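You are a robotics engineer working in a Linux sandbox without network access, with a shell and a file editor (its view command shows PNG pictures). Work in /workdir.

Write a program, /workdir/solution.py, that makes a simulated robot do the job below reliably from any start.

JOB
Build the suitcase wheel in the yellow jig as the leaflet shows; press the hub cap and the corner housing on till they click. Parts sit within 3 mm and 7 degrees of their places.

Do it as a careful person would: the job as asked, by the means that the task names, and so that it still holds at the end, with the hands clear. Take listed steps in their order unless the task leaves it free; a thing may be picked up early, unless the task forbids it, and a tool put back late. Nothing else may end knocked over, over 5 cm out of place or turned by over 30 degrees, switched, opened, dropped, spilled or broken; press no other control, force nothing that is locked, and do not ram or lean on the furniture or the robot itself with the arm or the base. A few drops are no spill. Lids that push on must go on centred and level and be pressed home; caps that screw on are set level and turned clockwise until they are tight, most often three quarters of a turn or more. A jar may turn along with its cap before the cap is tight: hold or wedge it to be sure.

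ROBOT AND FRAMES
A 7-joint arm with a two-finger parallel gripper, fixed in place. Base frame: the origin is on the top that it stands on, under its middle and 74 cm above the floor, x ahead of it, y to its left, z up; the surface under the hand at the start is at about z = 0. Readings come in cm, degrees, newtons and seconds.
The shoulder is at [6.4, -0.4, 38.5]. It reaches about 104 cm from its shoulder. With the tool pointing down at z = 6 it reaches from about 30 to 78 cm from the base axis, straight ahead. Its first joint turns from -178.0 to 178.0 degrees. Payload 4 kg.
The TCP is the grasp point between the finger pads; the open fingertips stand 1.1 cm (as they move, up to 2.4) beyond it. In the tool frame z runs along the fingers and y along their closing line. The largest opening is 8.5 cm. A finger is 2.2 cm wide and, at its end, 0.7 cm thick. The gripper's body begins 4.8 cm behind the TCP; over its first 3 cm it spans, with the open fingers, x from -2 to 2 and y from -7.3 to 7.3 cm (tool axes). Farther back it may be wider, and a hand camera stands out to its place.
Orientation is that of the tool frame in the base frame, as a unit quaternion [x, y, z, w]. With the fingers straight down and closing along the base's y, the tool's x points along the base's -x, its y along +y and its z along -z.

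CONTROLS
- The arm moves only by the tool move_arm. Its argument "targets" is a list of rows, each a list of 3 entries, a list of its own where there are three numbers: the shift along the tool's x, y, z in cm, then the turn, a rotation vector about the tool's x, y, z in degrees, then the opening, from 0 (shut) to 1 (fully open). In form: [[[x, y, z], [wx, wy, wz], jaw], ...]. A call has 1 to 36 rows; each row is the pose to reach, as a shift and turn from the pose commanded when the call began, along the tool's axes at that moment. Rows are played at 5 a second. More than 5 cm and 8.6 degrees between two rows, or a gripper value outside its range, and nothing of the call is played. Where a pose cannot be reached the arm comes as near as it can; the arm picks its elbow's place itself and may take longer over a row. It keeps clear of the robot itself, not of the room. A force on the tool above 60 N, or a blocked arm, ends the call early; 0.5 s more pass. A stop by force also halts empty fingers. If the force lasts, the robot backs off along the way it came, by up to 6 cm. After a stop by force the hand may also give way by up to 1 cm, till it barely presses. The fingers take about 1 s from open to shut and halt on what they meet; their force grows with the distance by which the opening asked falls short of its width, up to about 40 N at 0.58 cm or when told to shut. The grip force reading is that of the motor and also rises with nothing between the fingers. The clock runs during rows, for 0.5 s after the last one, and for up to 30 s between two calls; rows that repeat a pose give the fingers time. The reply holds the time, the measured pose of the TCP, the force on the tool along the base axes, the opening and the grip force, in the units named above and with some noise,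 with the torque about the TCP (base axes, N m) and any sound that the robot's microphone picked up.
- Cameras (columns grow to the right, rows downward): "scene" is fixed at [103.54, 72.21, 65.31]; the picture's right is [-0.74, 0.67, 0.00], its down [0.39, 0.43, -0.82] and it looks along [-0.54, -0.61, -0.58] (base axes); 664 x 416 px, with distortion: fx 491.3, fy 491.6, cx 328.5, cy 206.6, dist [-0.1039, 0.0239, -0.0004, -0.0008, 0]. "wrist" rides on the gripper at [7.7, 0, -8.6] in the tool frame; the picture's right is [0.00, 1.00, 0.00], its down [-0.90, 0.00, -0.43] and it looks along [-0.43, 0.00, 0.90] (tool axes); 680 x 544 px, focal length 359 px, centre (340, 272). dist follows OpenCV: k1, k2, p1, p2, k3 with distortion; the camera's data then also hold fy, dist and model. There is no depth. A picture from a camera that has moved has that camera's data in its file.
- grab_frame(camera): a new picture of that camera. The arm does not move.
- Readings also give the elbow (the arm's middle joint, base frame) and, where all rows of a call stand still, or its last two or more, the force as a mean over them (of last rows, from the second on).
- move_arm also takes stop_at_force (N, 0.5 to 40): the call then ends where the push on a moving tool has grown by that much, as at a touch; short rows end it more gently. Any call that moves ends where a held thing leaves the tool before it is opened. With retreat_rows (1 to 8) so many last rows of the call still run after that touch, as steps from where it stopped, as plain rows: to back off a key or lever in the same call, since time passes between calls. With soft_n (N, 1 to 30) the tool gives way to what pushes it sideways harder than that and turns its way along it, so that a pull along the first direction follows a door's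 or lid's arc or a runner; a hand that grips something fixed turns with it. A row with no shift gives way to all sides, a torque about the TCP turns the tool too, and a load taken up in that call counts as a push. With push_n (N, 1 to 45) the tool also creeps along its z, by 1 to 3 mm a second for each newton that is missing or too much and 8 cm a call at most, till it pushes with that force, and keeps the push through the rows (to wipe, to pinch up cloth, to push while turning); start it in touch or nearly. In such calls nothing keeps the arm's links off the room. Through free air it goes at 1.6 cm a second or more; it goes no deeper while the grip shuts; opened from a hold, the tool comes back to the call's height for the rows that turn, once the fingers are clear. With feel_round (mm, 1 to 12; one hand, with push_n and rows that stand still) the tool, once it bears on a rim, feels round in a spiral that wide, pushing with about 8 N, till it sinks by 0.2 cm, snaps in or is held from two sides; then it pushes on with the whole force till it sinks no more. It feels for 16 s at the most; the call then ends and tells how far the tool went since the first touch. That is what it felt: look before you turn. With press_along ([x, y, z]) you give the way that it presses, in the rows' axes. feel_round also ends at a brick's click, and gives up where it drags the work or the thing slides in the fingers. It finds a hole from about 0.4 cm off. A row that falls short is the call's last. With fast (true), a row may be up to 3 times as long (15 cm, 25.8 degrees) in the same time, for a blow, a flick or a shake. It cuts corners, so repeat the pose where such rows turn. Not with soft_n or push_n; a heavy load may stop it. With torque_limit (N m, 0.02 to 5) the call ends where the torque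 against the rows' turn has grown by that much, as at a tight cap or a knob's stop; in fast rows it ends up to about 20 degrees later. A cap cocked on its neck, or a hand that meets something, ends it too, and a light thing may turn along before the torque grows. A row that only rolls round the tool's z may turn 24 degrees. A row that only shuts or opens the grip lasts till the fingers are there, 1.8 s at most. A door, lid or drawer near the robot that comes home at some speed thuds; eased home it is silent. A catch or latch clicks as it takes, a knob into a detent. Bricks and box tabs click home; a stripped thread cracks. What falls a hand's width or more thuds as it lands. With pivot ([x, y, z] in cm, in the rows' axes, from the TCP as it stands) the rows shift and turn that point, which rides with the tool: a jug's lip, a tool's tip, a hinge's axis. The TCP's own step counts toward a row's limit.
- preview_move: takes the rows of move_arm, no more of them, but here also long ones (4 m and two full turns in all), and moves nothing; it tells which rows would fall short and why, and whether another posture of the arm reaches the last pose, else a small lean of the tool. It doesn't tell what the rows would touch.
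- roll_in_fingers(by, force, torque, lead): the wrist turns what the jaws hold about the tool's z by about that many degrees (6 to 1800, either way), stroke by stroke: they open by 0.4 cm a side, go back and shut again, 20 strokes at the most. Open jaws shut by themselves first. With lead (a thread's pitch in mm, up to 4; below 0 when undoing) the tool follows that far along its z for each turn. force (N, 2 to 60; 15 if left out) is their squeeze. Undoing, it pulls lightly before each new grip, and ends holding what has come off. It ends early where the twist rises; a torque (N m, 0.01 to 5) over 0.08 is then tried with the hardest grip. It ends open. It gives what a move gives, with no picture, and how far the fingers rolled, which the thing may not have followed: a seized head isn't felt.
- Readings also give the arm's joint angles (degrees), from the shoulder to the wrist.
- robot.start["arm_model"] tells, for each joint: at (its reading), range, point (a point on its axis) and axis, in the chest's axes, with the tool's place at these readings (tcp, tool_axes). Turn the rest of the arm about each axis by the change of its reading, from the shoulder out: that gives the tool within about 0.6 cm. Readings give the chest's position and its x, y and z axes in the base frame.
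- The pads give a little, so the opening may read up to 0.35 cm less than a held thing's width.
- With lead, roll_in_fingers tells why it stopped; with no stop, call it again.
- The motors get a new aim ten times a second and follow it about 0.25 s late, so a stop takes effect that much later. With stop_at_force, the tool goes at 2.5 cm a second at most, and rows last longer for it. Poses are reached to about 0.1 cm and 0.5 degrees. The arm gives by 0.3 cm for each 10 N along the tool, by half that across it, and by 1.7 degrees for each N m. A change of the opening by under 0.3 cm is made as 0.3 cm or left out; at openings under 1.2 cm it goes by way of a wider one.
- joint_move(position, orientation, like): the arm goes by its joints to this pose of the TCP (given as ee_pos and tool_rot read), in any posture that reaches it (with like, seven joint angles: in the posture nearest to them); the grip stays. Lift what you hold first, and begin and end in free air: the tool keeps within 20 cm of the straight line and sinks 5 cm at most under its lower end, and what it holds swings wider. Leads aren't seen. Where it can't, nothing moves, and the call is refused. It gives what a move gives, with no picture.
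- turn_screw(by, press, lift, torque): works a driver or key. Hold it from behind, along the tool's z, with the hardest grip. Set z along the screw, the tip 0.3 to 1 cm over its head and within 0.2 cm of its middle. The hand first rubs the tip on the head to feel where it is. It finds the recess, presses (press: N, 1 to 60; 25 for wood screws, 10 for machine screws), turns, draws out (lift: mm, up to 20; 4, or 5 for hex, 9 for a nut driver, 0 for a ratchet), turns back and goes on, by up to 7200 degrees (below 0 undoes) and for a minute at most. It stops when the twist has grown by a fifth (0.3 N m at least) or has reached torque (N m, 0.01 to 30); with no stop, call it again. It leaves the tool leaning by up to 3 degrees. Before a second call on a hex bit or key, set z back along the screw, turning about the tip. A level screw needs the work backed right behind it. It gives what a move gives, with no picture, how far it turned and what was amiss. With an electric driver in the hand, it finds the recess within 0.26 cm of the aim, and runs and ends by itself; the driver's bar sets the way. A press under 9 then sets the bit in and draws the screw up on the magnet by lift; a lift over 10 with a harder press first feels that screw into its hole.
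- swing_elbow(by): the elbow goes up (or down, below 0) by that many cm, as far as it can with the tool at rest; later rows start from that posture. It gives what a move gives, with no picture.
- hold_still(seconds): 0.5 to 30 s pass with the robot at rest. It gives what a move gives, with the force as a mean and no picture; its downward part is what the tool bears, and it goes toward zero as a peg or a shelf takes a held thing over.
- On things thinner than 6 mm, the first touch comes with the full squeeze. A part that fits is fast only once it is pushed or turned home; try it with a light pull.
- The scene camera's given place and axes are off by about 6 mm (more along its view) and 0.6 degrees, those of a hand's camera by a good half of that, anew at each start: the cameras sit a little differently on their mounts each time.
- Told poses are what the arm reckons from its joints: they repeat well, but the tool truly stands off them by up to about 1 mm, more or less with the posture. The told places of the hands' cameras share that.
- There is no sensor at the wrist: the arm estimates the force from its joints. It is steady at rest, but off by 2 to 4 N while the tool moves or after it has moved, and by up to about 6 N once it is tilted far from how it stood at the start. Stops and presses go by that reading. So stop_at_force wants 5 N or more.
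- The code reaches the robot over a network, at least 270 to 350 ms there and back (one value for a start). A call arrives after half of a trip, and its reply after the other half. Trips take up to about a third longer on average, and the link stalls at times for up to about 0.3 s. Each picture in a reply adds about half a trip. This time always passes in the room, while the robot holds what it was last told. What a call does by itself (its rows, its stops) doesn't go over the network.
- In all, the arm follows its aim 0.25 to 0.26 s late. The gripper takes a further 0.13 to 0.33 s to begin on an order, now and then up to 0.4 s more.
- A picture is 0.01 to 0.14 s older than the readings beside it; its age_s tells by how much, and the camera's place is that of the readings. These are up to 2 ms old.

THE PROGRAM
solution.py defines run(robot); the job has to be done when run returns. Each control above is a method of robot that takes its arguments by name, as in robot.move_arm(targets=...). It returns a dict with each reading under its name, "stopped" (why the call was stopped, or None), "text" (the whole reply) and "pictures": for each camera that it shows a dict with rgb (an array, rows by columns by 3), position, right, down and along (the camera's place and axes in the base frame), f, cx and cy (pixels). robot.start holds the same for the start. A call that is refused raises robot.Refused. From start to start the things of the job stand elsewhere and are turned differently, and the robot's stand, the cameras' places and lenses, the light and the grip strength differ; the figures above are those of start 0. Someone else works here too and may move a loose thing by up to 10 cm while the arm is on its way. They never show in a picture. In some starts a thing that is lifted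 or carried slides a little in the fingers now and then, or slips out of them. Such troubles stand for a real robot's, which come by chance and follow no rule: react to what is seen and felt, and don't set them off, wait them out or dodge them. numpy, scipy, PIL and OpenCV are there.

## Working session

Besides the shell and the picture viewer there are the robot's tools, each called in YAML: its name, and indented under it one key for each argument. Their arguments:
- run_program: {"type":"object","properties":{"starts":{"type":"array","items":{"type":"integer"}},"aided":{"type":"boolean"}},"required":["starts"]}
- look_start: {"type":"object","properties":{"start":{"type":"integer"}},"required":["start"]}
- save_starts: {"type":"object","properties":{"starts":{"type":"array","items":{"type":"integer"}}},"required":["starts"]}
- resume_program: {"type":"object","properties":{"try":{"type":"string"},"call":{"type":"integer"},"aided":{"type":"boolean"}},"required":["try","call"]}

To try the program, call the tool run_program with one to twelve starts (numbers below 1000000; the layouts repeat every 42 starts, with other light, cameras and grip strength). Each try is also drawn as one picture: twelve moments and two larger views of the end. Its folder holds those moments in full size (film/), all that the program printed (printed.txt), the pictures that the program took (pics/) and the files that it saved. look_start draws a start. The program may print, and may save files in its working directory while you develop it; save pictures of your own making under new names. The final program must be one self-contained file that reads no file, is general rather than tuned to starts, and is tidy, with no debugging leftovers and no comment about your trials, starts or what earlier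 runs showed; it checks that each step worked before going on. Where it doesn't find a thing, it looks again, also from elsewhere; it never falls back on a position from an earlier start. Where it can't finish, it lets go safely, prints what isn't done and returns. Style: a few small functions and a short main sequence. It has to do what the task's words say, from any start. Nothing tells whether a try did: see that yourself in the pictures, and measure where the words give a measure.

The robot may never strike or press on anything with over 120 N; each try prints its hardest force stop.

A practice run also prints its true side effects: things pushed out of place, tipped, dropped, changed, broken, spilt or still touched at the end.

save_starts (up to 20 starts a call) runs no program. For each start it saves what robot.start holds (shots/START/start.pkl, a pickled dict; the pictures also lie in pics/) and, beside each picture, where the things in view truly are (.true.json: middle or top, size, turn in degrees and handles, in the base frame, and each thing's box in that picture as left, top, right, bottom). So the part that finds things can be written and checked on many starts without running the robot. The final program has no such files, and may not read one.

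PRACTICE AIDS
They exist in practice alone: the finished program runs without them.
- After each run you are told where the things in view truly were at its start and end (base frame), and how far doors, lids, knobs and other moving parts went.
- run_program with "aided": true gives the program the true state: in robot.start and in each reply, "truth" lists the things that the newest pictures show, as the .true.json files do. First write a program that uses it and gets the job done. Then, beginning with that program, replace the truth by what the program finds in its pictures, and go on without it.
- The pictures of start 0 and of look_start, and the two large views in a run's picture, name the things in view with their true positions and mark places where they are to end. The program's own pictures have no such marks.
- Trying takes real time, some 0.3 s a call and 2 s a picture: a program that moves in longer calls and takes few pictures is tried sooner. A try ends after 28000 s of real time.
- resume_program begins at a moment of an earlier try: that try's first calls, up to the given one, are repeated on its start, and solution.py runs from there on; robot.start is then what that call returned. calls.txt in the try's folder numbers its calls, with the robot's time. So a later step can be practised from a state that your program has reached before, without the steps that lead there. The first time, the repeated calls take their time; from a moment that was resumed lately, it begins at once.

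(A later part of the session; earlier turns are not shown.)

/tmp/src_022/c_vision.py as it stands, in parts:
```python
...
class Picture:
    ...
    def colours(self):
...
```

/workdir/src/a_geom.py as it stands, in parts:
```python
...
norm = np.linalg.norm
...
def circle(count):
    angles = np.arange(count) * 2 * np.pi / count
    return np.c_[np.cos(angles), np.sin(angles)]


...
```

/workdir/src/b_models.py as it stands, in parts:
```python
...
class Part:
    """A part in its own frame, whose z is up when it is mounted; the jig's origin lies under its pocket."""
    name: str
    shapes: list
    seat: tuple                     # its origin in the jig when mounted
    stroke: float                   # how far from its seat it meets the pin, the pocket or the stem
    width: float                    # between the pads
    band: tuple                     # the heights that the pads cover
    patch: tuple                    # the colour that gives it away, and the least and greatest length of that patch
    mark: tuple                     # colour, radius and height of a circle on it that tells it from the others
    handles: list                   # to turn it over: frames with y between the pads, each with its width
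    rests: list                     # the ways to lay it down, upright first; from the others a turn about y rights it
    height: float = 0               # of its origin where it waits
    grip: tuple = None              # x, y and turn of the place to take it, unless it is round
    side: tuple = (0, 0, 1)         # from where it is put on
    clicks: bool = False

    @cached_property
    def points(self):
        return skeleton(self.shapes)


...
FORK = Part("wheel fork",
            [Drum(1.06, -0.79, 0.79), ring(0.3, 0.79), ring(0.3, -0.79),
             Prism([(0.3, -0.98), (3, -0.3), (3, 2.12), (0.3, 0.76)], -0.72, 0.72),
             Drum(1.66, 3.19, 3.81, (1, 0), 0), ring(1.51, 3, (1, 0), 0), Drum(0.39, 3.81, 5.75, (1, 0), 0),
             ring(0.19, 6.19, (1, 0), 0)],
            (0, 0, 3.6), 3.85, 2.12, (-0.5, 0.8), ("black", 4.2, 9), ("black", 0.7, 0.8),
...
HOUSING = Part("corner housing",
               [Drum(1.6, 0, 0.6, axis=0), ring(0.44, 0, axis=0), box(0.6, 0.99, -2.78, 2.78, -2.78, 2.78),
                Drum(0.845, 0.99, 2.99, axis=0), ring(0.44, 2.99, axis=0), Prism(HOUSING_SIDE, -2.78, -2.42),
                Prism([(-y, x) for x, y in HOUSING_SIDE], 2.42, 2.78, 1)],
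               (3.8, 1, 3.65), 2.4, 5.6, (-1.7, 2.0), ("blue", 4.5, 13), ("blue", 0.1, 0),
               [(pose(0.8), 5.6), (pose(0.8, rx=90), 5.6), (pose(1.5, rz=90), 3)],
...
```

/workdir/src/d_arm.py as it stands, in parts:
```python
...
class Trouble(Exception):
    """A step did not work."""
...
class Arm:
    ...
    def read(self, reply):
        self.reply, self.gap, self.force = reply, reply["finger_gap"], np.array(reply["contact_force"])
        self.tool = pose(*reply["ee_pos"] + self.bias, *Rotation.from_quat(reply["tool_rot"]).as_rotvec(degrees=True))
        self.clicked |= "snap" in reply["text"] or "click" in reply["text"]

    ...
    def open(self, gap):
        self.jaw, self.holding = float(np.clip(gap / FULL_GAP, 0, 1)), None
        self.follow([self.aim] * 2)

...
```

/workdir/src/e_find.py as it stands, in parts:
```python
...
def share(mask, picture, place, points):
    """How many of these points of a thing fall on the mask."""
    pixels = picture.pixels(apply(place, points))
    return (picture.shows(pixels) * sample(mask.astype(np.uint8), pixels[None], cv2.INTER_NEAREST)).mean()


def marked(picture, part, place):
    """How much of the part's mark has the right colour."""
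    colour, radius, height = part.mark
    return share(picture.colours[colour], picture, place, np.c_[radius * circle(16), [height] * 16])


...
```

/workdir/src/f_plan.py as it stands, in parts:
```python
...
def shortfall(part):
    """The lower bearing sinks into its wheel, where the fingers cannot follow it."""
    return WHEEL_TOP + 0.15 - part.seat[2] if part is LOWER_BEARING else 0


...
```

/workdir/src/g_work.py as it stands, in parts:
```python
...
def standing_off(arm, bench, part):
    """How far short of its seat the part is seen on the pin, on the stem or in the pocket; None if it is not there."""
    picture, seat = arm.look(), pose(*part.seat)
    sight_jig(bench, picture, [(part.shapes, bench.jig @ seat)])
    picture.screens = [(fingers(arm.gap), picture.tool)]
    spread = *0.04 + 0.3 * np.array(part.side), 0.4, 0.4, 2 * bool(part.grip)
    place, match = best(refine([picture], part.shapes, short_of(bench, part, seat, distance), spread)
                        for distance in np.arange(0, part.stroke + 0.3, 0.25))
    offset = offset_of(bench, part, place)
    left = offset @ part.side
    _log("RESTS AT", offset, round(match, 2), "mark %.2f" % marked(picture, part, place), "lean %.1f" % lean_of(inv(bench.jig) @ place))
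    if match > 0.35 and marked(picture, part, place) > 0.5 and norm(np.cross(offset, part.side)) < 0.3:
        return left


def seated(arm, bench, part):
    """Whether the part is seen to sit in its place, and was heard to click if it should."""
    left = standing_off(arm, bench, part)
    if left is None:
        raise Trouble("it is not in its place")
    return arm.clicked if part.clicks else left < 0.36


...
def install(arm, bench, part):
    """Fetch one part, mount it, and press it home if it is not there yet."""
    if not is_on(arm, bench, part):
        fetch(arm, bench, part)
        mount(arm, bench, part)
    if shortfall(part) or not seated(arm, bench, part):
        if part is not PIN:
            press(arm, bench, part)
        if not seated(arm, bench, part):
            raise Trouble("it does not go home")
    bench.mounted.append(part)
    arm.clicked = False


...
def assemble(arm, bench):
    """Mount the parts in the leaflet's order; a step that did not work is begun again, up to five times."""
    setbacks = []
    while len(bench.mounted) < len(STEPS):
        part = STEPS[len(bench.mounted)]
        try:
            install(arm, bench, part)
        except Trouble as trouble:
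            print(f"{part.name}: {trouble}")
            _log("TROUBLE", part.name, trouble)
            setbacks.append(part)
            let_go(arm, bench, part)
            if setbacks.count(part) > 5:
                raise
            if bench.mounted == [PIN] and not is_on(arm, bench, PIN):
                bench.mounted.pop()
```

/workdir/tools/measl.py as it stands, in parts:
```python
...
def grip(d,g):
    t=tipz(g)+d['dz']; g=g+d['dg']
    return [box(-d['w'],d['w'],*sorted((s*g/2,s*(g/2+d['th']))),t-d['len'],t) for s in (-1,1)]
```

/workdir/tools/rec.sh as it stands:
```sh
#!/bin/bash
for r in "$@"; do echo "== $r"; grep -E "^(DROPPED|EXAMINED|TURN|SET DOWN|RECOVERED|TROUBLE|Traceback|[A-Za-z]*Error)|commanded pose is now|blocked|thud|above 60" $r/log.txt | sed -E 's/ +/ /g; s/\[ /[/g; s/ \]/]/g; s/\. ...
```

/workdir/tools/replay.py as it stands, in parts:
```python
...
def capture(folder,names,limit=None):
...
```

run_program:
  starts: [1,2,10,25,8,15,20,7,26,27,28,29]

```text
start 1: the program ran to its end; ended at 889 s after 433 calls; force stops 0; side effects: none; picture: runs/025_start1/film.png
truly, at the start (base frame, cm): axle pin middle [63.1, 30.0, 2.7], turned -1.0 degrees; spinner wheel middle [73.3, 16.0, 0.7], turned 6.0 degrees; ball bearing middle [46.3, 34.3, 0.3], turned -141.0 degrees; wheel fork middle [57.3, 8.3, 2.5], turned 19.0 degrees; ball bearing middle [23.9, 30.4, 0.3], turned -158.0 degrees; spinner wheel middle [35.1, 31.5, 0.7], turned 161.0 degrees; hub cap middle [51.1, 35.4, 0.6], turned 22.0 degrees; corner housing middle [27.6, 13.8, 2.8], turned -156.0 degrees; wheel leaflet middle [47.8, -10.2, 13.3], turned 179.0 degrees; fork board middle [60.5, 9.2, 1.3], turned -178.0 degrees
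truly, at the end (base frame, cm): spinner wheel middle [37.0, 39.9, 1.0], turned 23.0 degrees; wheel fork middle [35.1, 38.1, 2.7], turned -161.0 degrees; spinner wheel middle [37.1, 39.9, 4.1], turned 129.0 degrees; hub cap middle [37.2, 39.9, 5.3], turned 9.0 degrees; corner housing middle [31.8, 36.4, 2.9], turned -155.0 degrees; fork board middle [60.5, 9.2, 1.3], turned -178.0 degrees
lower wheel: it is no longer where it was seen
upper bearing: it slipped out of the fingers
upper bearing: it slipped out of the fingers
corner housing: it is not in its place
corner housing: it is no longer where it was seen
corner housing: it is no longer where it was seen
corner housing: it is no longer where it was seen
corner housing: it is no longer where it was seen
corner housing: it is no longer where it was seen
Giving up: it is no longer where it was seen. Not mounted: corner housing.

start 2: the program ran to its end; ended at 431 s after 249 calls; force stops 0; side effects: none; picture: runs/025_start2/film.png
truly, at the start (base frame, cm): axle pin middle [60.2, 4.3, 2.7], turned 10.0 degrees; spinner wheel middle [42.2, -23.2, 0.7], turned -3.0 degrees; ball bearing middle [43.5, -16.6, 0.3], turned 35.0 degrees; wheel fork middle [23.7, 1.8, 2.5], turned -142.0 degrees; ball bearing middle [76.0, 8.4, 0.3], turned -58.0 degrees; spinner wheel middle [69.9, -16.0, 0.7], turned -22.0 degrees; hub cap middle [57.7, -15.3, 0.6], turned -8.0 degrees; corner housing middle [67.8, 2.6, 2.8], turned 41.0 degrees
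truly, at the end (base frame, cm): spinner wheel middle [44.0, -6.9, 2.1], turned 27.0 degrees; wheel fork middle [46.5, -6.1, 3.6], turned -99.0 degrees; spinner wheel middle [44.0, -6.9, 5.2], turned -15.0 degrees; hub cap middle [43.9, -6.9, 6.4], turned 31.0 degrees; corner housing middle [50.1, -5.9, 3.6], turned 150.0 degrees; wheel leaflet middle [42.9, 19.9, 13.3], turned -2.0 degrees; fork board middle [21.0, -0.1, 1.3], turned 21.0 degrees
upper wheel: it slipped out of the fingers
The wheel is built.

start 10: the program ran to its end; ended at 625 s after 319 calls; force stops 0; side effects: none; picture: runs/025_start10/film.png
truly, at the start (base frame, cm): axle pin middle [74.1, -3.8, 2.7], turned 153.0 degrees; spinner wheel middle [63.0, -1.0, 0.7], turned 7.0 degrees; ball bearing middle [43.5, 15.5, 0.3], turned -82.0 degrees; wheel fork middle [81.2, 7.0, 2.5], turned 15.0 degrees; ball bearing middle [68.4, 16.6, 0.3], turned -6.0 degrees; spinner wheel middle [32.8, 23.4, 0.7], turned 170.0 degrees; hub cap middle [52.5, 2.4, 0.6], turned -133.0 degrees; corner housing middle [41.3, -0.5, 2.8], turned -115.0 degrees; wheel leaflet middle [58.4, -19.6, 13.3], turned 170.0 degrees
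truly, at the end (base frame, cm): spinner wheel middle [46.4, 30.1, 1.0], turned 23.0 degrees; wheel fork middle [44.3, 28.6, 2.7], turned -159.0 degrees; spinner wheel middle [46.5, 30.2, 4.1], turned 150.0 degrees; hub cap middle [46.6, 30.2, 5.3], turned -77.0 degrees; corner housing middle [40.9, 27.4, 2.9], turned -163.0 degrees
corner housing: it is not in its place
corner housing: it is no longer where it was seen
corner housing: it is no longer where it was seen
corner housing: it is no longer where it was seen
corner housing: it is no longer where it was seen
corner housing: it is no longer where it was seen
Giving up: it is no longer where it was seen. Not mounted: corner housing.

start 25: the program ran to its end; ended at 419 s after 251 calls; force stops 0; side effects: none; picture: runs/025_start25/film.png
truly, at the start (base frame, cm): axle pin middle [40.4, 30.5, 2.7], turned -76.0 degrees; spinner wheel middle [31.4, 28.7, 0.7], turned -177.0 degrees; ball bearing middle [50.7, 11.4, 0.3], turned -25.0 degrees; wheel fork middle [29.7, 11.2, 2.5], turned -97.0 degrees; ball bearing middle [65.8, 28.7, 0.3], turned -152.0 degrees; spinner wheel middle [53.7, 38.4, 0.7], turned 17.0 degrees; hub cap middle [60.9, 44.5, 0.6], turned 97.0 degrees; corner housing middle [47.3, 45.1, 2.8], turned 82.0 degrees; wheel leaflet middle [20.4, 43.2, 13.3], turned 49.0 degrees
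truly, at the end (base frame, cm): spinner wheel middle [43.0, 19.1, 2.1], turned 178.0 degrees; wheel fork middle [44.2, 21.5, 3.6], turned -63.0 degrees; spinner wheel middle [43.0, 19.2, 5.2], turned 43.0 degrees; hub cap middle [43.0, 19.1, 6.4], turned 101.0 degrees; corner housing middle [46.7, 24.3, 3.6], turned -135.0 degrees; fork board middle [29.2, 8.0, 1.3], turned 66.0 degrees; wheel leaflet middle [20.4, 43.2, 13.3], turned 49.0 degrees
The wheel is built.

start 8: the program ran to its end; ended at 1144 s after 502 calls; force stops 0; side effects: none; picture: runs/025_start8/film.png
truly, at the start (base frame, cm): axle pin middle [60.4, 5.3, 2.7], turned -156.0 degrees; spinner wheel middle [67.1, 6.3, 0.7], turned 96.0 degrees; ball bearing middle [51.2, 6.0, 0.3], turned 116.0 degrees; wheel fork middle [77.0, 9.4, 2.5], turned 30.0 degrees; ball bearing middle [30.1, 16.3, 0.3], turned -71.0 degrees; spinner wheel middle [36.6, 20.5, 0.7], turned 176.0 degrees; hub cap middle [54.6, 29.7, 0.6], turned -74.0 degrees; corner housing middle [36.2, 7.2, 2.8], turned -128.0 degrees; wheel leaflet middle [52.4, -12.2, 13.3], turned 172.0 degrees; fork board middle [79.8, 10.9, 1.3], turned -167.0 degrees
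truly, at the end (base frame, cm): spinner wheel middle [61.0, 16.9, 2.1], turned 118.0 degrees; wheel fork middle [58.5, 16.1, 3.6], turned -78.0 degrees; spinner wheel middle [61.0, 16.9, 5.2], turned 150.0 degrees; hub cap middle [61.0, 16.9, 6.4], turned -101.0 degrees; corner housing middle [54.8, 16.0, 3.6], turned 24.0 degrees; fork board middle [79.8, 10.9, 1.3], turned -167.0 degrees; wheel leaflet middle [52.4, -12.2, 13.3], turned 172.0 degrees
corner housing: it slipped out of the fingers
corner housing: it slipped out of the fingers
corner housing: the fingers missed it
corner housing: it slipped out of the fingers
corner housing: it slipped out of the fingers
corner housing: it is not in its place
Giving up: it is not in its place. Not mounted: corner housing.

start 15: the program ran to its end; ended at 741 s after 364 calls; force stops 0; side effects: none; picture: runs/025_start15/film.png
truly, at the start (base frame, cm): axle pin middle [53.3, -3.3, 2.7], turned 10.0 degrees; spinner wheel middle [79.0, 19.9, 0.7], turned 38.0 degrees; ball bearing middle [43.8, -2.2, 0.3], turned 103.0 degrees; wheel fork middle [62.3, 0.4, 2.5], turned 43.0 degrees; ball bearing middle [48.2, 2.0, 0.3], turned 100.0 degrees; spinner wheel middle [35.6, 24.8, 0.7], turned -165.0 degrees; hub cap middle [27.2, 31.3, 0.6], turned 77.0 degrees; corner housing middle [27.6, 4.0, 2.8], turned -172.0 degrees; wheel leaflet middle [55.9, -17.0, 13.3], turned -177.0 degrees
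truly, at the end (base frame, cm): spinner wheel middle [40.1, 36.9, 1.0], turned 34.0 degrees; wheel fork middle [38.1, 35.3, 2.7], turned -160.0 degrees; spinner wheel middle [40.2, 37.0, 4.1], turned 178.0 degrees; hub cap middle [40.3, 37.0, 5.3], turned 36.0 degrees; corner housing middle [34.7, 33.9, 2.9], turned -160.0 degrees
axle pin: it slipped out of the fingers
corner housing: it is not in its place
corner housing: it is no longer where it was seen
corner housing: it is no longer where it was seen
corner housing: it is no longer where it was seen
corner housing: it is no longer where it was seen
corner housing: it is no longer where it was seen
Giving up: it is no longer where it was seen. Not mounted: corner housing.

start 20: the program ran to its end; ended at 674 s after 340 calls; force stops 0; side effects: none; picture: runs/025_start20/film.png
truly, at the start (base frame, cm): axle pin middle [67.9, 4.1, 2.7], turned -17.0 degrees; spinner wheel middle [50.7, 8.8, 0.7], turned -127.0 degrees; ball bearing middle [57.4, 6.8, 0.3], turned -4.0 degrees; wheel fork middle [77.3, 17.1, 2.5], turned 12.0 degrees; ball bearing middle [27.6, 15.7, 0.3], turned 57.0 degrees; spinner wheel middle [36.4, 21.8, 0.7], turned 178.0 degrees; hub cap middle [42.2, 19.1, 0.6], turned -171.0 degrees; corner housing middle [41.4, 12.8, 2.8], turned -133.0 degrees; wheel leaflet middle [60.6, -9.8, 13.3], turned 178.0 degrees; fork board middle [80.5, 17.6, 1.3], turned 175.0 degrees
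truly, at the end (base frame, cm): spinner wheel middle [41.4, 35.8, 1.0], turned -115.0 degrees; wheel fork middle [39.3, 34.3, 2.7], turned -167.0 degrees; spinner wheel middle [41.5, 35.8, 4.1], turned 154.0 degrees; hub cap middle [41.6, 35.8, 5.3], turned 140.0 degrees; corner housing middle [35.9, 32.9, 2.9], turned -162.0 degrees
corner housing: it is not in its place
corner housing: it is no longer where it was seen
corner housing: it is no longer where it was seen
corner housing: it is no longer where it was seen
corner housing: it is no longer where it was seen
corner housing: it is no longer where it was seen
Giving up: it is no longer where it was seen. Not mounted: corner housing.

start 7: the program ran to its end; ended at 635 s after 317 calls; force stops 0; side effects: none; picture: runs/025_start7/film.png
truly, at the start (base frame, cm): axle pin middle [63.5, 10.6, 2.7], turned -41.0 degrees; spinner wheel middle [70.2, 13.0, 0.7], turned -165.0 degrees; ball bearing middle [54.8, 29.9, 0.3], turned 113.0 degrees; wheel fork middle [81.4, 13.7, 2.5], turned 50.0 degrees; ball bearing middle [50.7, 30.9, 0.3], turned 56.0 degrees; spinner wheel middle [42.5, 15.0, 0.7], turned -177.0 degrees; hub cap middle [47.9, 41.9, 0.6], turned -101.0 degrees; corner housing middle [37.9, 4.2, 2.8], turned -163.0 degrees; wheel leaflet middle [61.8, -11.5, 13.3], turned -178.0 degrees
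truly, at the end (base frame, cm): spinner wheel middle [41.7, 35.8, 1.0], turned -159.0 degrees; wheel fork middle [39.6, 34.4, 2.7], turned -165.0 degrees; spinner wheel middle [41.9, 35.9, 4.1], turned -178.0 degrees; hub cap middle [41.9, 35.9, 5.3], turned -124.0 degrees; corner housing middle [36.2, 33.1, 2.9], turned -163.0 degrees
corner housing: it is no longer where it was seen
corner housing: it is not in its place
corner housing: it is no longer where it was seen
corner housing: it is no longer where it was seen
corner housing: it is no longer where it was seen
corner housing: it is no longer where it was seen
Giving up: it is no longer where it was seen. Not mounted: corner housing.

start 26: the program ran to its end; ended at 679 s after 343 calls; force stops 0; side effects: none; picture: runs/025_start26/film.png
truly, at the start (base frame, cm): axle pin middle [79.1, 26.2, 2.7], turned 7.0 degrees; spinner wheel middle [56.6, 29.5, 0.7], turned -66.0 degrees; ball bearing middle [29.7, 12.5, 0.3], turned -105.0 degrees; wheel fork middle [68.9, 3.5, 2.5], turned 37.0 degrees; ball bearing middle [24.9, 16.2, 0.3], turned 169.0 degrees; spinner wheel middle [30.1, 28.2, 0.7], turned -160.0 degrees; hub cap middle [47.7, 3.0, 0.6], turned 149.0 degrees; corner housing middle [37.0, 17.8, 2.8], turned -120.0 degrees; wheel leaflet middle [45.8, -13.7, 13.3], turned -178.0 degrees; fork board middle [71.6, 5.4, 1.3], turned -160.0 degrees
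truly, at the end (base frame, cm): spinner wheel middle [40.4, 37.0, 1.0], turned -75.0 degrees; wheel fork middle [38.4, 35.4, 2.7], turned -165.0 degrees; spinner wheel middle [40.6, 37.1, 4.1], turned 171.0 degrees; hub cap middle [40.6, 37.1, 5.3], turned 169.0 degrees; corner housing middle [35.0, 34.0, 2.9], turned -161.0 degrees
hub cap: it is not in its place
corner housing: it is not in its place
corner housing: it is no longer where it was seen
corner housing: it is no longer where it was seen
corner housing: it is no longer where it was seen
corner housing: it is no longer where it was seen
corner housing: it is no longer where it was seen
Giving up: it is no longer where it was seen. Not mounted: corner housing.

start 27: the program ran to its end; ended at 710 s after 341 calls; force stops 0; side effects: none; picture: runs/025_start27/film.png
truly, at the start (base frame, cm): axle pin middle [77.4, 17.4, 2.7], turned 84.0 degrees; spinner wheel middle [83.5, 29.9, 0.7], turned -158.0 degrees; ball bearing middle [60.9, 9.9, 0.3], turned 68.0 degrees; wheel fork middle [74.8, 8.3, 2.5], turned 25.0 degrees; ball bearing middle [43.6, 15.7, 0.3], turned 109.0 degrees; spinner wheel middle [44.9, 32.5, 0.7], turned 142.0 degrees; hub cap middle [40.9, 8.0, 0.6], turned -120.0 degrees; corner housing middle [34.3, 13.6, 2.8], turned -118.0 degrees; wheel leaflet middle [64.4, -8.2, 13.3], turned 175.0 degrees; fork board middle [77.8, 9.6, 1.3], turned -172.0 degrees
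truly, at the end (base frame, cm): spinner wheel middle [41.7, 35.8, 1.0], turned -161.0 degrees; wheel fork middle [39.7, 34.3, 2.7], turned -163.0 degrees; spinner wheel middle [41.9, 35.8, 4.1], turned 106.0 degrees; hub cap middle [42.0, 35.9, 5.3], turned -114.0 degrees; corner housing middle [36.2, 33.0, 2.9], turned -162.0 degrees
lower bearing: it slipped out of the fingers
corner housing: it is not in its place
corner housing: it is no longer where it was seen
corner housing: it is no longer where it was seen
corner housing: it is no longer where it was seen
corner housing: it is no longer where it was seen
corner housing: it is no longer where it was seen
Giving up: it is no longer where it was seen. Not mounted: corner housing.

start 28: the program ran to its end; ended at 643 s after 321 calls; force stops 0; side effects: none; picture: runs/025_start28/film.png
truly, at the start (base frame, cm): axle pin middle [59.3, 25.6, 2.7], turned -73.0 degrees; spinner wheel middle [50.6, 6.6, 0.7], turned 38.0 degrees; ball bearing middle [73.1, 31.1, 0.3], turned 160.0 degrees; wheel fork middle [75.1, 2.3, 2.5], turned 12.0 degrees; ball bearing middle [65.3, 28.7, 0.3], turned -81.0 degrees; spinner wheel middle [31.8, 24.4, 0.7], turned -160.0 degrees; hub cap middle [38.6, 0.7, 0.6], turned -27.0 degrees; corner housing middle [30.5, 7.1, 2.8], turned -163.0 degrees; wheel leaflet middle [47.4, -16.2, 13.3], turned -175.0 degrees
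truly, at the end (base frame, cm): spinner wheel middle [43.7, 33.6, 1.0], turned 8.0 degrees; wheel fork middle [41.7, 32.0, 2.7], turned -147.0 degrees; spinner wheel middle [43.8, 33.6, 4.1], turned -174.0 degrees; hub cap middle [43.9, 33.7, 5.3], turned -1.0 degrees; corner housing middle [38.4, 30.4, 2.9], turned -158.0 degrees
corner housing: it is not in its place
corner housing: it is no longer where it was seen
corner housing: it is no longer where it was seen
corner housing: it is no longer where it was seen
corner housing: it is no longer where it was seen
corner housing: it is no longer where it was seen
Giving up: it is no longer where it was seen. Not mounted: corner housing.

start 29: the program ran to its end; ended at 623 s after 323 calls; force stops 0; side effects: none; picture: runs/025_start29/film.png
truly, at the start (base frame, cm): axle pin middle [70.8, 15.7, 2.7], turned -7.0 degrees; spinner wheel middle [77.6, 22.0, 0.7], turned 104.0 degrees; ball bearing middle [53.7, 30.9, 0.3], turned -109.0 degrees; wheel fork middle [78.1, 10.0, 2.5], turned 13.0 degrees; ball bearing middle [44.9, 14.0, 0.3], turned 0.0 degrees; spinner wheel middle [33.4, 34.2, 0.7], turned 149.0 degrees; hub cap middle [47.0, 31.0, 0.6], turned 20.0 degrees; corner housing middle [30.0, 11.2, 2.8], turned -146.0 degrees
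truly, at the end (base frame, cm): wheel fork middle [39.5, 34.4, 2.7], turned -165.0 degrees; spinner wheel middle [41.8, 35.9, 4.1], turned 121.0 degrees; hub cap middle [41.8, 35.9, 5.3], turned -25.0 degrees; corner housing middle [36.0, 33.1, 2.9], turned -163.0 degrees; wheel leaflet middle [48.6, -7.6, 13.3], turned 172.0 degrees
corner housing: it is not in its place
corner housing: it is no longer where it was seen
corner housing: it is no longer where it was seen
corner housing: it is no longer where it was seen
corner housing: it is no longer where it was seen
corner housing: it is no longer where it was seen
Giving up: it is no longer where it was seen. Not mounted: corner housing.
```

```bash
cd /workdir; python - <<'E'
import glob,re,collections
D=collections.defaultdict(list); A=collections.defaultdict(list)
names=['pin','lwheel','lbear','fork','ubear','uwheel','cap','housing']
for f in sorted(glob.glob('runs/025_start*')):
    L=open(f+'/log.txt').read().split('\n'); part=None; nh=0
    for i,l in enumerate(L):
        if l.startswith('ENDED AT'): part=l[9:l.index('[')].strip()
        def fmt(l):
            v=[float(x) for x in l[l.index('[')+1:l.index(']')].split()]; r=l.split(']')[1].split()
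            return "%s:%d,%d,%d m%d k%d"%(f[14:],*[round(x*100) for x in v],float(r[0])*100,float(r[2])*100)
        if l.startswith('RESTS AT'):
            if part=='corner housing':
                nh+=1
                if nh>2: continue
            D[part].append(fmt(l))
        if l.startswith('   absent'):
            r=l.split(']')[1].split(); A[l[10:l.index('[')].strip()].append("%d/%d"%(float(r[0])*100,float(r[2])*100))
for k,v in D.items(): print(k,' | '.join(v))
for k,v in A.items(): print('absent',k,' '.join(v))
E
```

```text
axle pin 1:0,-5,-10 m74 k88 | 1:0,-3,-9 m69 k81 | 10:1,-3,1 m63 k88 | 15:0,2,-12 m75 k88 | 2:-1,5,-5 m59 k88 | 20:-2,-1,-2 m57 k88 | 25:0,4,2 m62 k88 | 26:-1,-4,8 m66 k100 | 27:-1,-1,-9 m67 k81 | 28:0,-2,0 m66 k94 | 29:-2,3,2 m56 k81 | 7:-1,0,-3 m65 k88 | 8:-1,-3,-7 m66 k88
lower wheel 1:-2,3,5 m56 k100 | 10:-6,-3,-1 m56 k100 | 15:-7,4,6 m66 k100 | 2:5,-1,5 m72 k100 | 20:-6,-4,4 m54 k100 | 25:4,0,7 m71 k100 | 26:0,0,5 m53 k100 | 27:-9,-1,12 m79 k100 | 27:-1,0,1 m22 k0 | 28:0,-1,7 m56 k100 | 29:-4,3,14 m66 k100 | 7:0,-6,1 m59 k100 | 8:-7,-1,1 m54 k100
lower bearing 1:2,4,10 m68 k94 | 10:1,-3,3 m69 k94 | 15:2,5,11 m72 k100 | 2:-1,-1,-3 m67 k94 | 20:2,-7,7 m67 k94 | 25:0,1,-5 m68 k100 | 26:2,5,7 m65 k88 | 27:0,-4,0 m72 k100 | 28:0,0,4 m70 k94 | 29:0,1,-1 m67 k100 | 7:2,-6,11 m64 k88 | 8:2,7,10 m70 k100
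wheel fork 1:-2,2,9 m59 k88 | 1:-1,1,99 m18 k0 | 1:0,-1,128 m17 k0 | 10:-3,3,14 m61 k100 | 15:-3,1,21 m59 k88 | 2:2,2,17 m43 k94 | 20:-4,-4,9 m55 k88 | 25:0,1,9 m43 k88 | 26:-2,1,17 m54 k88 | 27:-6,0,12 m56 k88 | 28:-1,-4,18 m57 k88 | 29:-1,0,21 m54 k94 | 7:-1,-4,20 m63 k100 | 8:0,-3,9 m54 k88
upper bearing 1:-1,3,18 m69 k81 | 10:-2,0,18 m67 k81 | 15:-3,4,27 m74 k81 | 2:3,-6,154 m62 k100 | 2:1,-3,14 m59 k81 | 20:-4,-3,157 m70 k100 | 20:-1,-2,13 m61 k81 | 25:3,4,183 m66 k100 | 25:2,4,23 m61 k81 | 26:-5,2,186 m69 k100 | 26:-2,2,14 m59 k81 | 27:-3,1,15 m67 k81 | 28:-2,-2,33 m72 k88 | 29:-2,-4,21 m60 k81 | 7:-2,-2,22 m70 k81 | 8:-4,3,195 m74 k100 | 8:-1,0,18 m68 k81
upper wheel 1:2,2,8 m75 k100 | 10:1,-1,7 m76 k100 | 15:-1,3,10 m79 k100 | 2:6,-2,11 m73 k100 | 20:-3,4,11 m72 k100 | 25:-2,3,12 m76 k100 | 26:-1,1,19 m68 k100 | 27:-5,-1,8 m75 k100 | 28:3,-1,14 m76 k100 | 29:-1,-5,17 m72 k100 | 7:1,-5,12 m74 k100 | 8:-2,-1,15 m72 k100
hub cap 1:-5,5,27 m56 k100 | 1:-1,-2,-4 m52 k100 | 10:-2,-3,14 m52 k100 | 15:-2,-6,8 m64 k100 | 2:2,1,-2 m49 k100 | 20:-1,-2,4 m49 k100 | 25:3,0,28 m52 k100 | 25:1,2,0 m56 k100 | 26:1,4,-5 m34 k100 | 26:-1,1,5 m43 k100 | 26:-1,1,6 m41 k100 | 27:-1,2,5 m54 k100 | 28:-5,-1,5 m62 k100 | 29:-1,2,14 m51 k100 | 7:-3,1,10 m55 k100 | 8:-6,2,24 m46 k100 | 8:-2,1,9 m51 k100 | 8:-4,0,1 m13 k0
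corner housing 1:-6,5,-5 m59 k0 | 1:-7,6,-2 m65 k0 | 10:-2,4,-4 m62 k0 | 10:-3,4,-2 m62 k0 | 15:-3,2,-2 m55 k0 | 15:-4,2,-1 m66 k0 | 2:-5,-1,-2 m59 k100 | 20:-5,4,-3 m57 k0 | 20:-5,3,-3 m67 k0 | 25:-6,5,-1 m60 k100 | 26:-2,-1,-6 m56 k0 | 26:-3,-1,-2 m64 k0 | 27:-7,-4,-1 m57 k0 | 27:-7,-4,-2 m68 k0 | 28:-5,-3,-3 m62 k0 | 28:-7,-4,-1 m66 k0 | 29:-7,-2,-3 m56 k0 | 29:-7,-3,-2 m64 k0 | 7:-4,0,-5 m60 k0 | 7:-4,-1,-2 m69 k0 | 8:0,-2,-5 m59 k0
None 15:-2,-1,6 m20 k19
absent lower wheel 17/19 15/19 16/19 15/12 15/12 13/0 14/12 12/0 17/0 16/19 16/12 14/19 18/12 15/19
absent lower bearing 24/0 21/0 23/0 24/0 25/0 24/0 19/0 22/0 26/0 24/0 26/0 23/0
absent wheel fork 19/6 19/12 21/25 24/12 18/6 21/31 17/19 17/50 20/0 18/0 20/19 19/19 15/0
absent upper bearing 21/0 21/0 20/0 23/0 18/0 20/0 18/0 21/0 22/0 16/0 18/0 18/0
absent upper wheel 19/0 19/0 18/0 20/0 19/0 16/0 17/0 17/0 21/0 15/0 17/0 16/0 19/0 19/0 23/0 18/0 22/0 18/0 19/0
absent hub cap 27/44 26/38 26/31 27/31 30/38 23/38 26/38 28/38 28/38 28/44 32/19 28/44
absent corner housing 21/0 21/0 20/0 20/0 7/0 19/0 6/0 7/0 18/0 15/0 14/0 19/0 21/0 18/0 22/0 18/0 20/0
```

```bash
cd /workdir && W=200 tools/rec.sh runs/025_start{8,27,15,2} | awk '/^==/{s=0} /housing it is not in its place/{s=1} !s' ; W=200 tools/rec.sh runs/025_start1 | awk '/housing it is not in its place/{s=1} !s'
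```

```text
== runs/025_start8
#264 move n=13 t=439.8 p=[51.85, 15.93, 9.72] F=[0.9, 0.3, 0.8] gap=2.16 el=67 q7=-28 stopped in row 12: the held thing left the tool; the commanded pose is now the measured one err=lost
TROUBLE corner housing it slipped out of the fingers
EXAMINED corner housing [64.38 33.8] m 0.46 [64.7 32.97 2.77] lean 0 
TURN corner housing at [62.69 31.67 2.77] lean 0 polar [66 29 4 0 -0 4.] -> lean 0 slope 0 tip in part [0.8 0 -1.]
#288 move n=26 t=514.4 p=[37.61, 38.96, 8.16] F=[0.5, -1.9, -0.4] gap=3.92 el=62 q7=28 {'stop_at_force': 6} stopped in row 5: the held thing left the tool; the commanded pose is now the measured one e
TROUBLE corner housing it slipped out of the fingers
EXAMINED corner housing [42.46 31.62] m 0.49 [42.57 31.89 2.33] lean 90 
TURN corner housing at [42.6 31.89 -0.06] lean 90 polar [49 41 2 -0 -0 -6.] -> lean 90 slope 0 tip in part [0.11 0 -0.]
SET DOWN corner housing [-0.09 -0.05 0.08] up [1 0 0.] polar [61.53 36.62 2.06 0 0 -89.56]
EXAMINED corner housing [55.14 36.97] m 0.43 [55.22 36.8 2.34] lean 90 
TURN corner housing at [55.23 36.78 -0.05] lean 90 polar [61 37 2 -0 -45 0.] -> lean 0 slope 45 tip in part [0.86 -0 -0.79]
TROUBLE corner housing the fingers missed it
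EXAMINED corner housing [44.91 35.75] m 0.43 [45.32 35.54 2.31] lean 90 
TURN corner housing at [45.34 35.52 -0.08] lean 90 polar [52 42 2 1 -45 3.] -> lean 0 slope 45 tip in part [0.87 -0 -0.78]
SET DOWN corner housing [-0 -0.08 0.12] up [0 0 1.] polar [45.57 61.47 3.41 -0.47 45 0.6]
TURN corner housing at [26.72 38.06 2.76] lean 0 polar [44 61 4 -0 0 1.] -> lean 0 slope 0 tip in part [0.8 0 -1.]
SET DOWN corner housing [-0.08 -0.03 0.06] up [0 0 1.] polar [49.98 50.93 3.22 -0 -0 61.14]
#378 move n=28 t=791.1 p=[37.26, 39.57, 13.69] F=[-1.4, -0.4, 1.0] gap=1.52 el=67 q7=-100 stopped in row 4: the held thing left the tool; the commanded pose is now the measured one err=lost
TROUBLE corner housing it slipped out of the fingers
EXAMINED corner housing [42.25 35.61] m 0.49 [42.31 35.83 2.33] lean 90 
TURN corner housing at [42.33 35.83 -0.06] lean 90 polar [51 45 2 -0 -0 1.] -> lean 90 slope 0 tip in part [0.11 0 -0.]
SET DOWN corner housing [0.04 -0.04 0.11] up [1 0 0.] polar [61.53 31.62 2.02 0 0 -89.56]
EXAMINED corner housing [58.27 32.59] m 0.45 [58.3 32.42 2.3] lean 90 
TURN corner housing at [58.31 32.4 -0.09] lean 90 polar [61 32 2 0 -45 1.] -> lean 0 slope 45 tip in part [0.86 -0 -0.78]
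SET DOWN corner housing [-0.05 -0.03 0.08] up [0 0 1.] polar [45.58 61.47 3.41 -0.47 45 0.6]
TURN corner housing at [26.72 38.06 2.76] lean 0 polar [44 61 4 -0 0 1.] -> lean 0 slope 0 tip in part [0.8 0 -1.]
#433 move n=18 t=961.0 p=[37.63, 38.96, 10.22] F=[0.1, -1.1, 0.1] gap=4.44 el=66 q7=44 stopped in row 18: the held thing left the tool; the commanded pose is now the measured one err=lost
TROUBLE corner housing it slipped out of the fingers
EXAMINED corner housing [50.01 46.7] m 0.56 [49.84 46.58 2.3] lean 90 
TURN corner housing at [49.85 46.6 -0.09] lean 90 polar [64 47 2 0 -1 -34.] -> lean 90 slope 0 tip in part [0.11 0 -0.]
SET DOWN corner housing [-0.01 0.04 0.04] up [1 0 0.] polar [40.48 57.74 2.08 -0 0 -0.67]
EXAMINED corner housing [27.5 33.81] m 0.50 [27.54 34.14 2.31] lean 90 
TURN corner housing at [27.55 34.16 -0.08] lean 90 polar [41 58 2 1 40 -1.] -> lean 0 slope 50 tip in part [0.78 0 -0.8]
SET DOWN corner housing [0.03 -0.03 0.41] up [0 0 1.] polar [55.41 37.56 3.26 -0.43 -50 -0.49]
== runs/025_start27
#56 move n=12 t=112.5 p=[61.08, 22.02, 12.76] F=[2.2, 0.1, -0.4] gap=0.0 el=62 q7=-27 heard: thud | stopped in row 10: the held thing left the tool; the commanded pose is now the measured one err=lost
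TROUBLE lower bearing it slipped out of the fingers
EXAMINED lower bearing [53.33 21.05] m 0.52 [53.38 21.05 1.17] lean 0 
TURN lower bearing at [53.38 21.05 0.87] lean 0 polar [52 24 3 -0 0 0.] -> lean 0 slope 0 tip in part [-0 -0 0.1]
SET DOWN lower bearing [-0.01 0.06 0.1] up [0 0 1.] polar [50 56.91 2.39 -0 0 0.]
== runs/025_start15
#18 move n=12 t=37.6 p=[55.87, 17.03, 12.74] F=[-0.6, 0.0, 1.4] gap=0.0 el=67 q7=-28 stopped in row 12: the held thing left the tool; the commanded pose is now the measured one err=lost
TROUBLE axle pin it slipped out of the fingers
EXAMINED axle pin [56.16 16.06] m 0.27 [56.22 15.94 4.23] lean 0 
TURN axle pin at [56.22 15.94 1.52] lean 0 polar [53 18 8 0 -0 -8.] -> lean 0 slope 0 tip in part [-0 0 3.8]
SET DOWN axle pin [0.02 -0.07 0.24] up [0 0 1.] polar [50 48.92 5.65 -0 0 0.]
== runs/025_start2
#173 move n=14 t=289.6 p=[69.82, -16.0, 12.27] F=[0.7, -1.0, 0.0] gap=1.45 el=57 q7=2 stopped in row 4: the held thing left the tool; the commanded pose is now the measured one err=lost
TROUBLE upper wheel it slipped out of the fingers
EXAMINED upper wheel [70.25 -16.13] m 0.69 [70.22 -16.2 0.61] lean 0 
== runs/025_start1
TROUBLE lower wheel it is no longer where it was seen
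#155 move n=17 t=275.3 p=[54.83, 22.66, 14.51] F=[-1.2, -0.6, 0.0] gap=0.0 el=67 q7=-26 heard: thud | stopped in row 14: the held thing left the tool; the commanded pose is now the measured one err=lo
TROUBLE upper bearing it slipped out of the fingers
EXAMINED upper bearing [49.19 26.34] m 0.52 [49.35 26.23 1.16] lean 0 
TURN upper bearing at [49.35 26.23 0.86] lean 0 polar [51 31 3 -0 -0 -34.] -> lean 0 slope 0 tip in part [-0 -0 0.1]
SET DOWN upper bearing [-0.04 -0.06 0.16] up [0 0 1.] polar [50 63.82 2.37 -0 0 -0.]
#194 move n=17 t=364.9 p=[55.99, 21.92, 14.02] F=[-1.5, -0.6, -2.5] gap=0.0 el=66 q7=-24 heard: thud | stopped in row 15: the held thing left the tool; the commanded pose is now the measured one err=l
TROUBLE upper bearing it slipped out of the fingers
EXAMINED upper bearing [52.09 26.11] m 0.52 [52.29 26.06 1.11] lean 0 
TURN upper bearing at [52.29 26.06 0.81] lean 0 polar [53 30 3 -5 -2 -70.] -> lean 0 slope 5 tip in part [-0 0.01 0.2]
SET DOWN upper bearing [0.01 -0.06 0.09] up [0 0 1.] polar [49.79 63.83 2.5 -0 -5 -0.]
```

View /workdir/runs/025_start8/film.png

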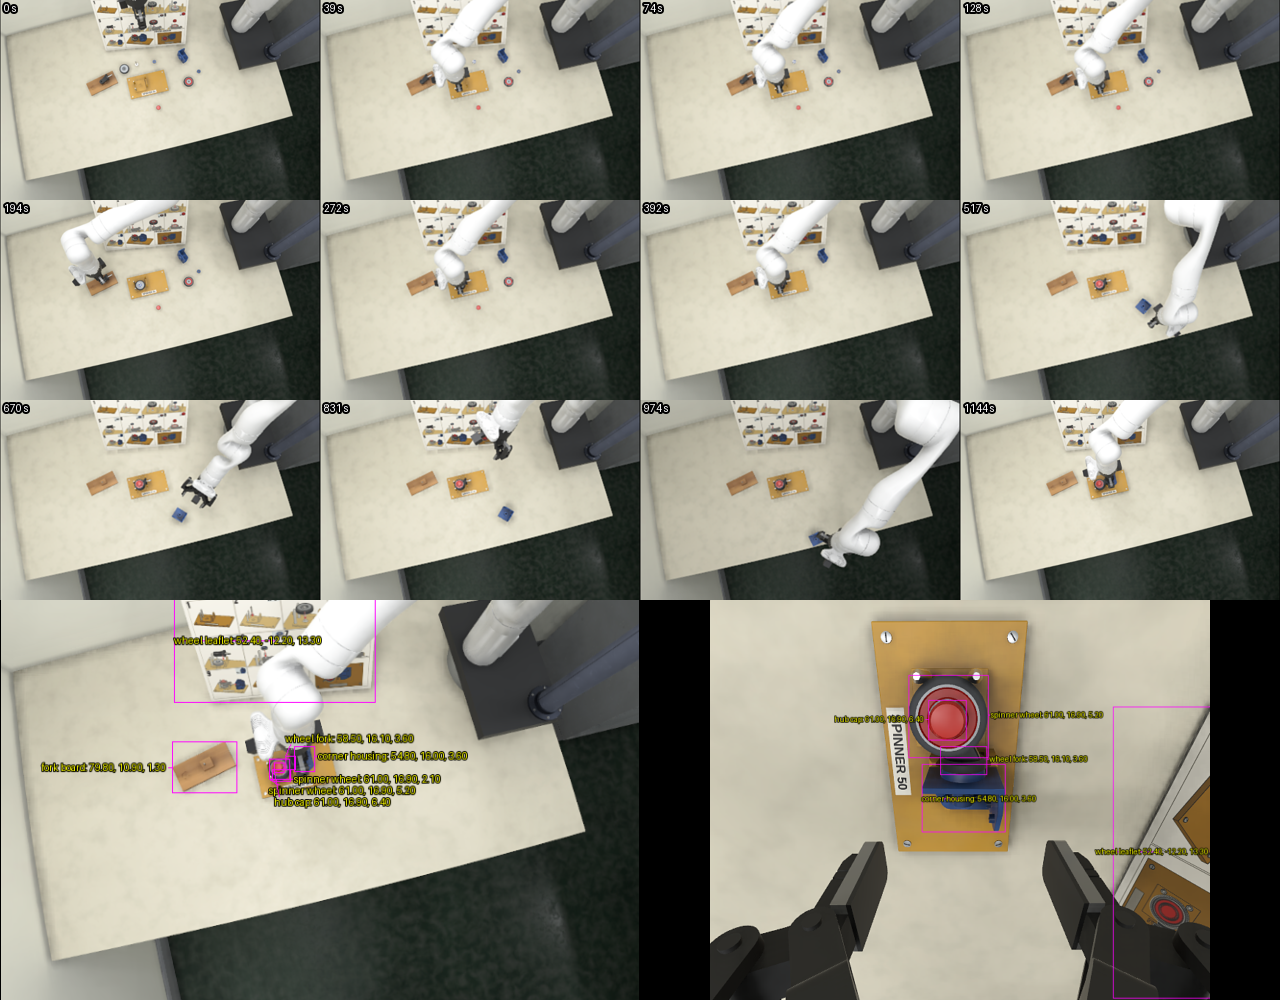

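```bash
cd /workdir && cat > tools/sub.py <<'E'
def sub(p,*pairs):
    s=open(p).read()
    for a,b in pairs:
        assert s.count(a)==1,(p,a,s.count(a))
        s=s.replace(a,b)
    open(p,'w').write(s)
E
python - <<'E'
exec(open('tools/sub.py').read())
sub('src/b_models.py',('("blue", 0.1, 0)','("blue", 0.6, 0)'),
("# colour, radius and height of a circle on it that tells it from the others","# colour, radius and height of a circle round its grip that tells it from others"))
sub('src/e_find.py',('''    return share(picture.colours[colour], picture, place, np.c_[radius * circle(16), [height] * 16])''',
'''    centre = part.grip[:2] if part.grip else 0
    return share(picture.colours[colour], picture, place, np.c_[centre + radius * circle(16), [height] * 16])'''))
sub('src/g_work.py',
("if match > 0.35 and marked(picture, part, place) > 0.5 and norm(np.cross(offset, part.side)) < 0.3:","if match * marked(picture, part, place) > 0.22 and norm(np.cross(offset, part.side)) < 0.3:"),
('''def seated(arm, bench, part):
    """Whether the part is seen to sit in its place, and was heard to click if it should."""
    left = standing_off(arm, bench, part)
    if left is None:
        raise Trouble("it is not in its place")
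    return arm.clicked if part.clicks else left < 0.36
''','''def seated(arm, bench, part, slack):
    """Whether the part was heard to click home or, if it is not one that clicks, is seen to sit in its place."""
    if part.clicks and arm.clicked:
        return True
    left = standing_off(arm, bench, part)
    if left is None:
        raise Trouble("it is not in its place")
    return left < slack and not part.clicks
'''),
("    if shortfall(part) or not seated(arm, bench, part):","    if shortfall(part) or not seated(arm, bench, part, 0.35):"),
("        if not seated(arm, bench, part):","        if not seated(arm, bench, part, 0.55):"),
("up to five times","up to ten times"),("setbacks.count(part) > 5","setbacks.count(part) > 10"))
E
cat > /tmp/mk.py <<'E'
exec(open('tools/load.py').read()); exec(open('tools/replay.py').read())
from multiprocessing import Pool
cv2.setNumThreads(1)
def one(f):
    got,ns=capture(f,['marked'],None)
    out={'wheel fork':[],'corner housing':[]}
    for n,(pic,part,place),m,i in got:
        if part.name in out and len(out[part.name])<14:
            p=FORK if 'fork' in part.name else HOUSING
            out[part.name].append("%d>%d"%(m*100,marked(pic,p,place)*100))
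    return f,out
with Pool(2) as pool:
    for f,o in pool.map(one,['runs/025_start%d'%k for k in (2,25,28,29)]): print(f); [print('  ',k,' '.join(v)) for k,v in o.items()]
E
time OMP_NUM_THREADS=1 timeout 550 python /tmp/mk.py
```

```text
runs/025_start2
   wheel fork 100>100 100>100 100>100
   corner housing 100>100 100>100
runs/025_start25
   wheel fork 100>100
   corner housing 100>100
runs/025_start28
   wheel fork 
   corner housing 100>100
runs/025_start29
   wheel fork 0>0 0>0 100>100
   corner housing 100>100
real	0m11.856s
user	0m20.608s
sys	0m0.550s
```

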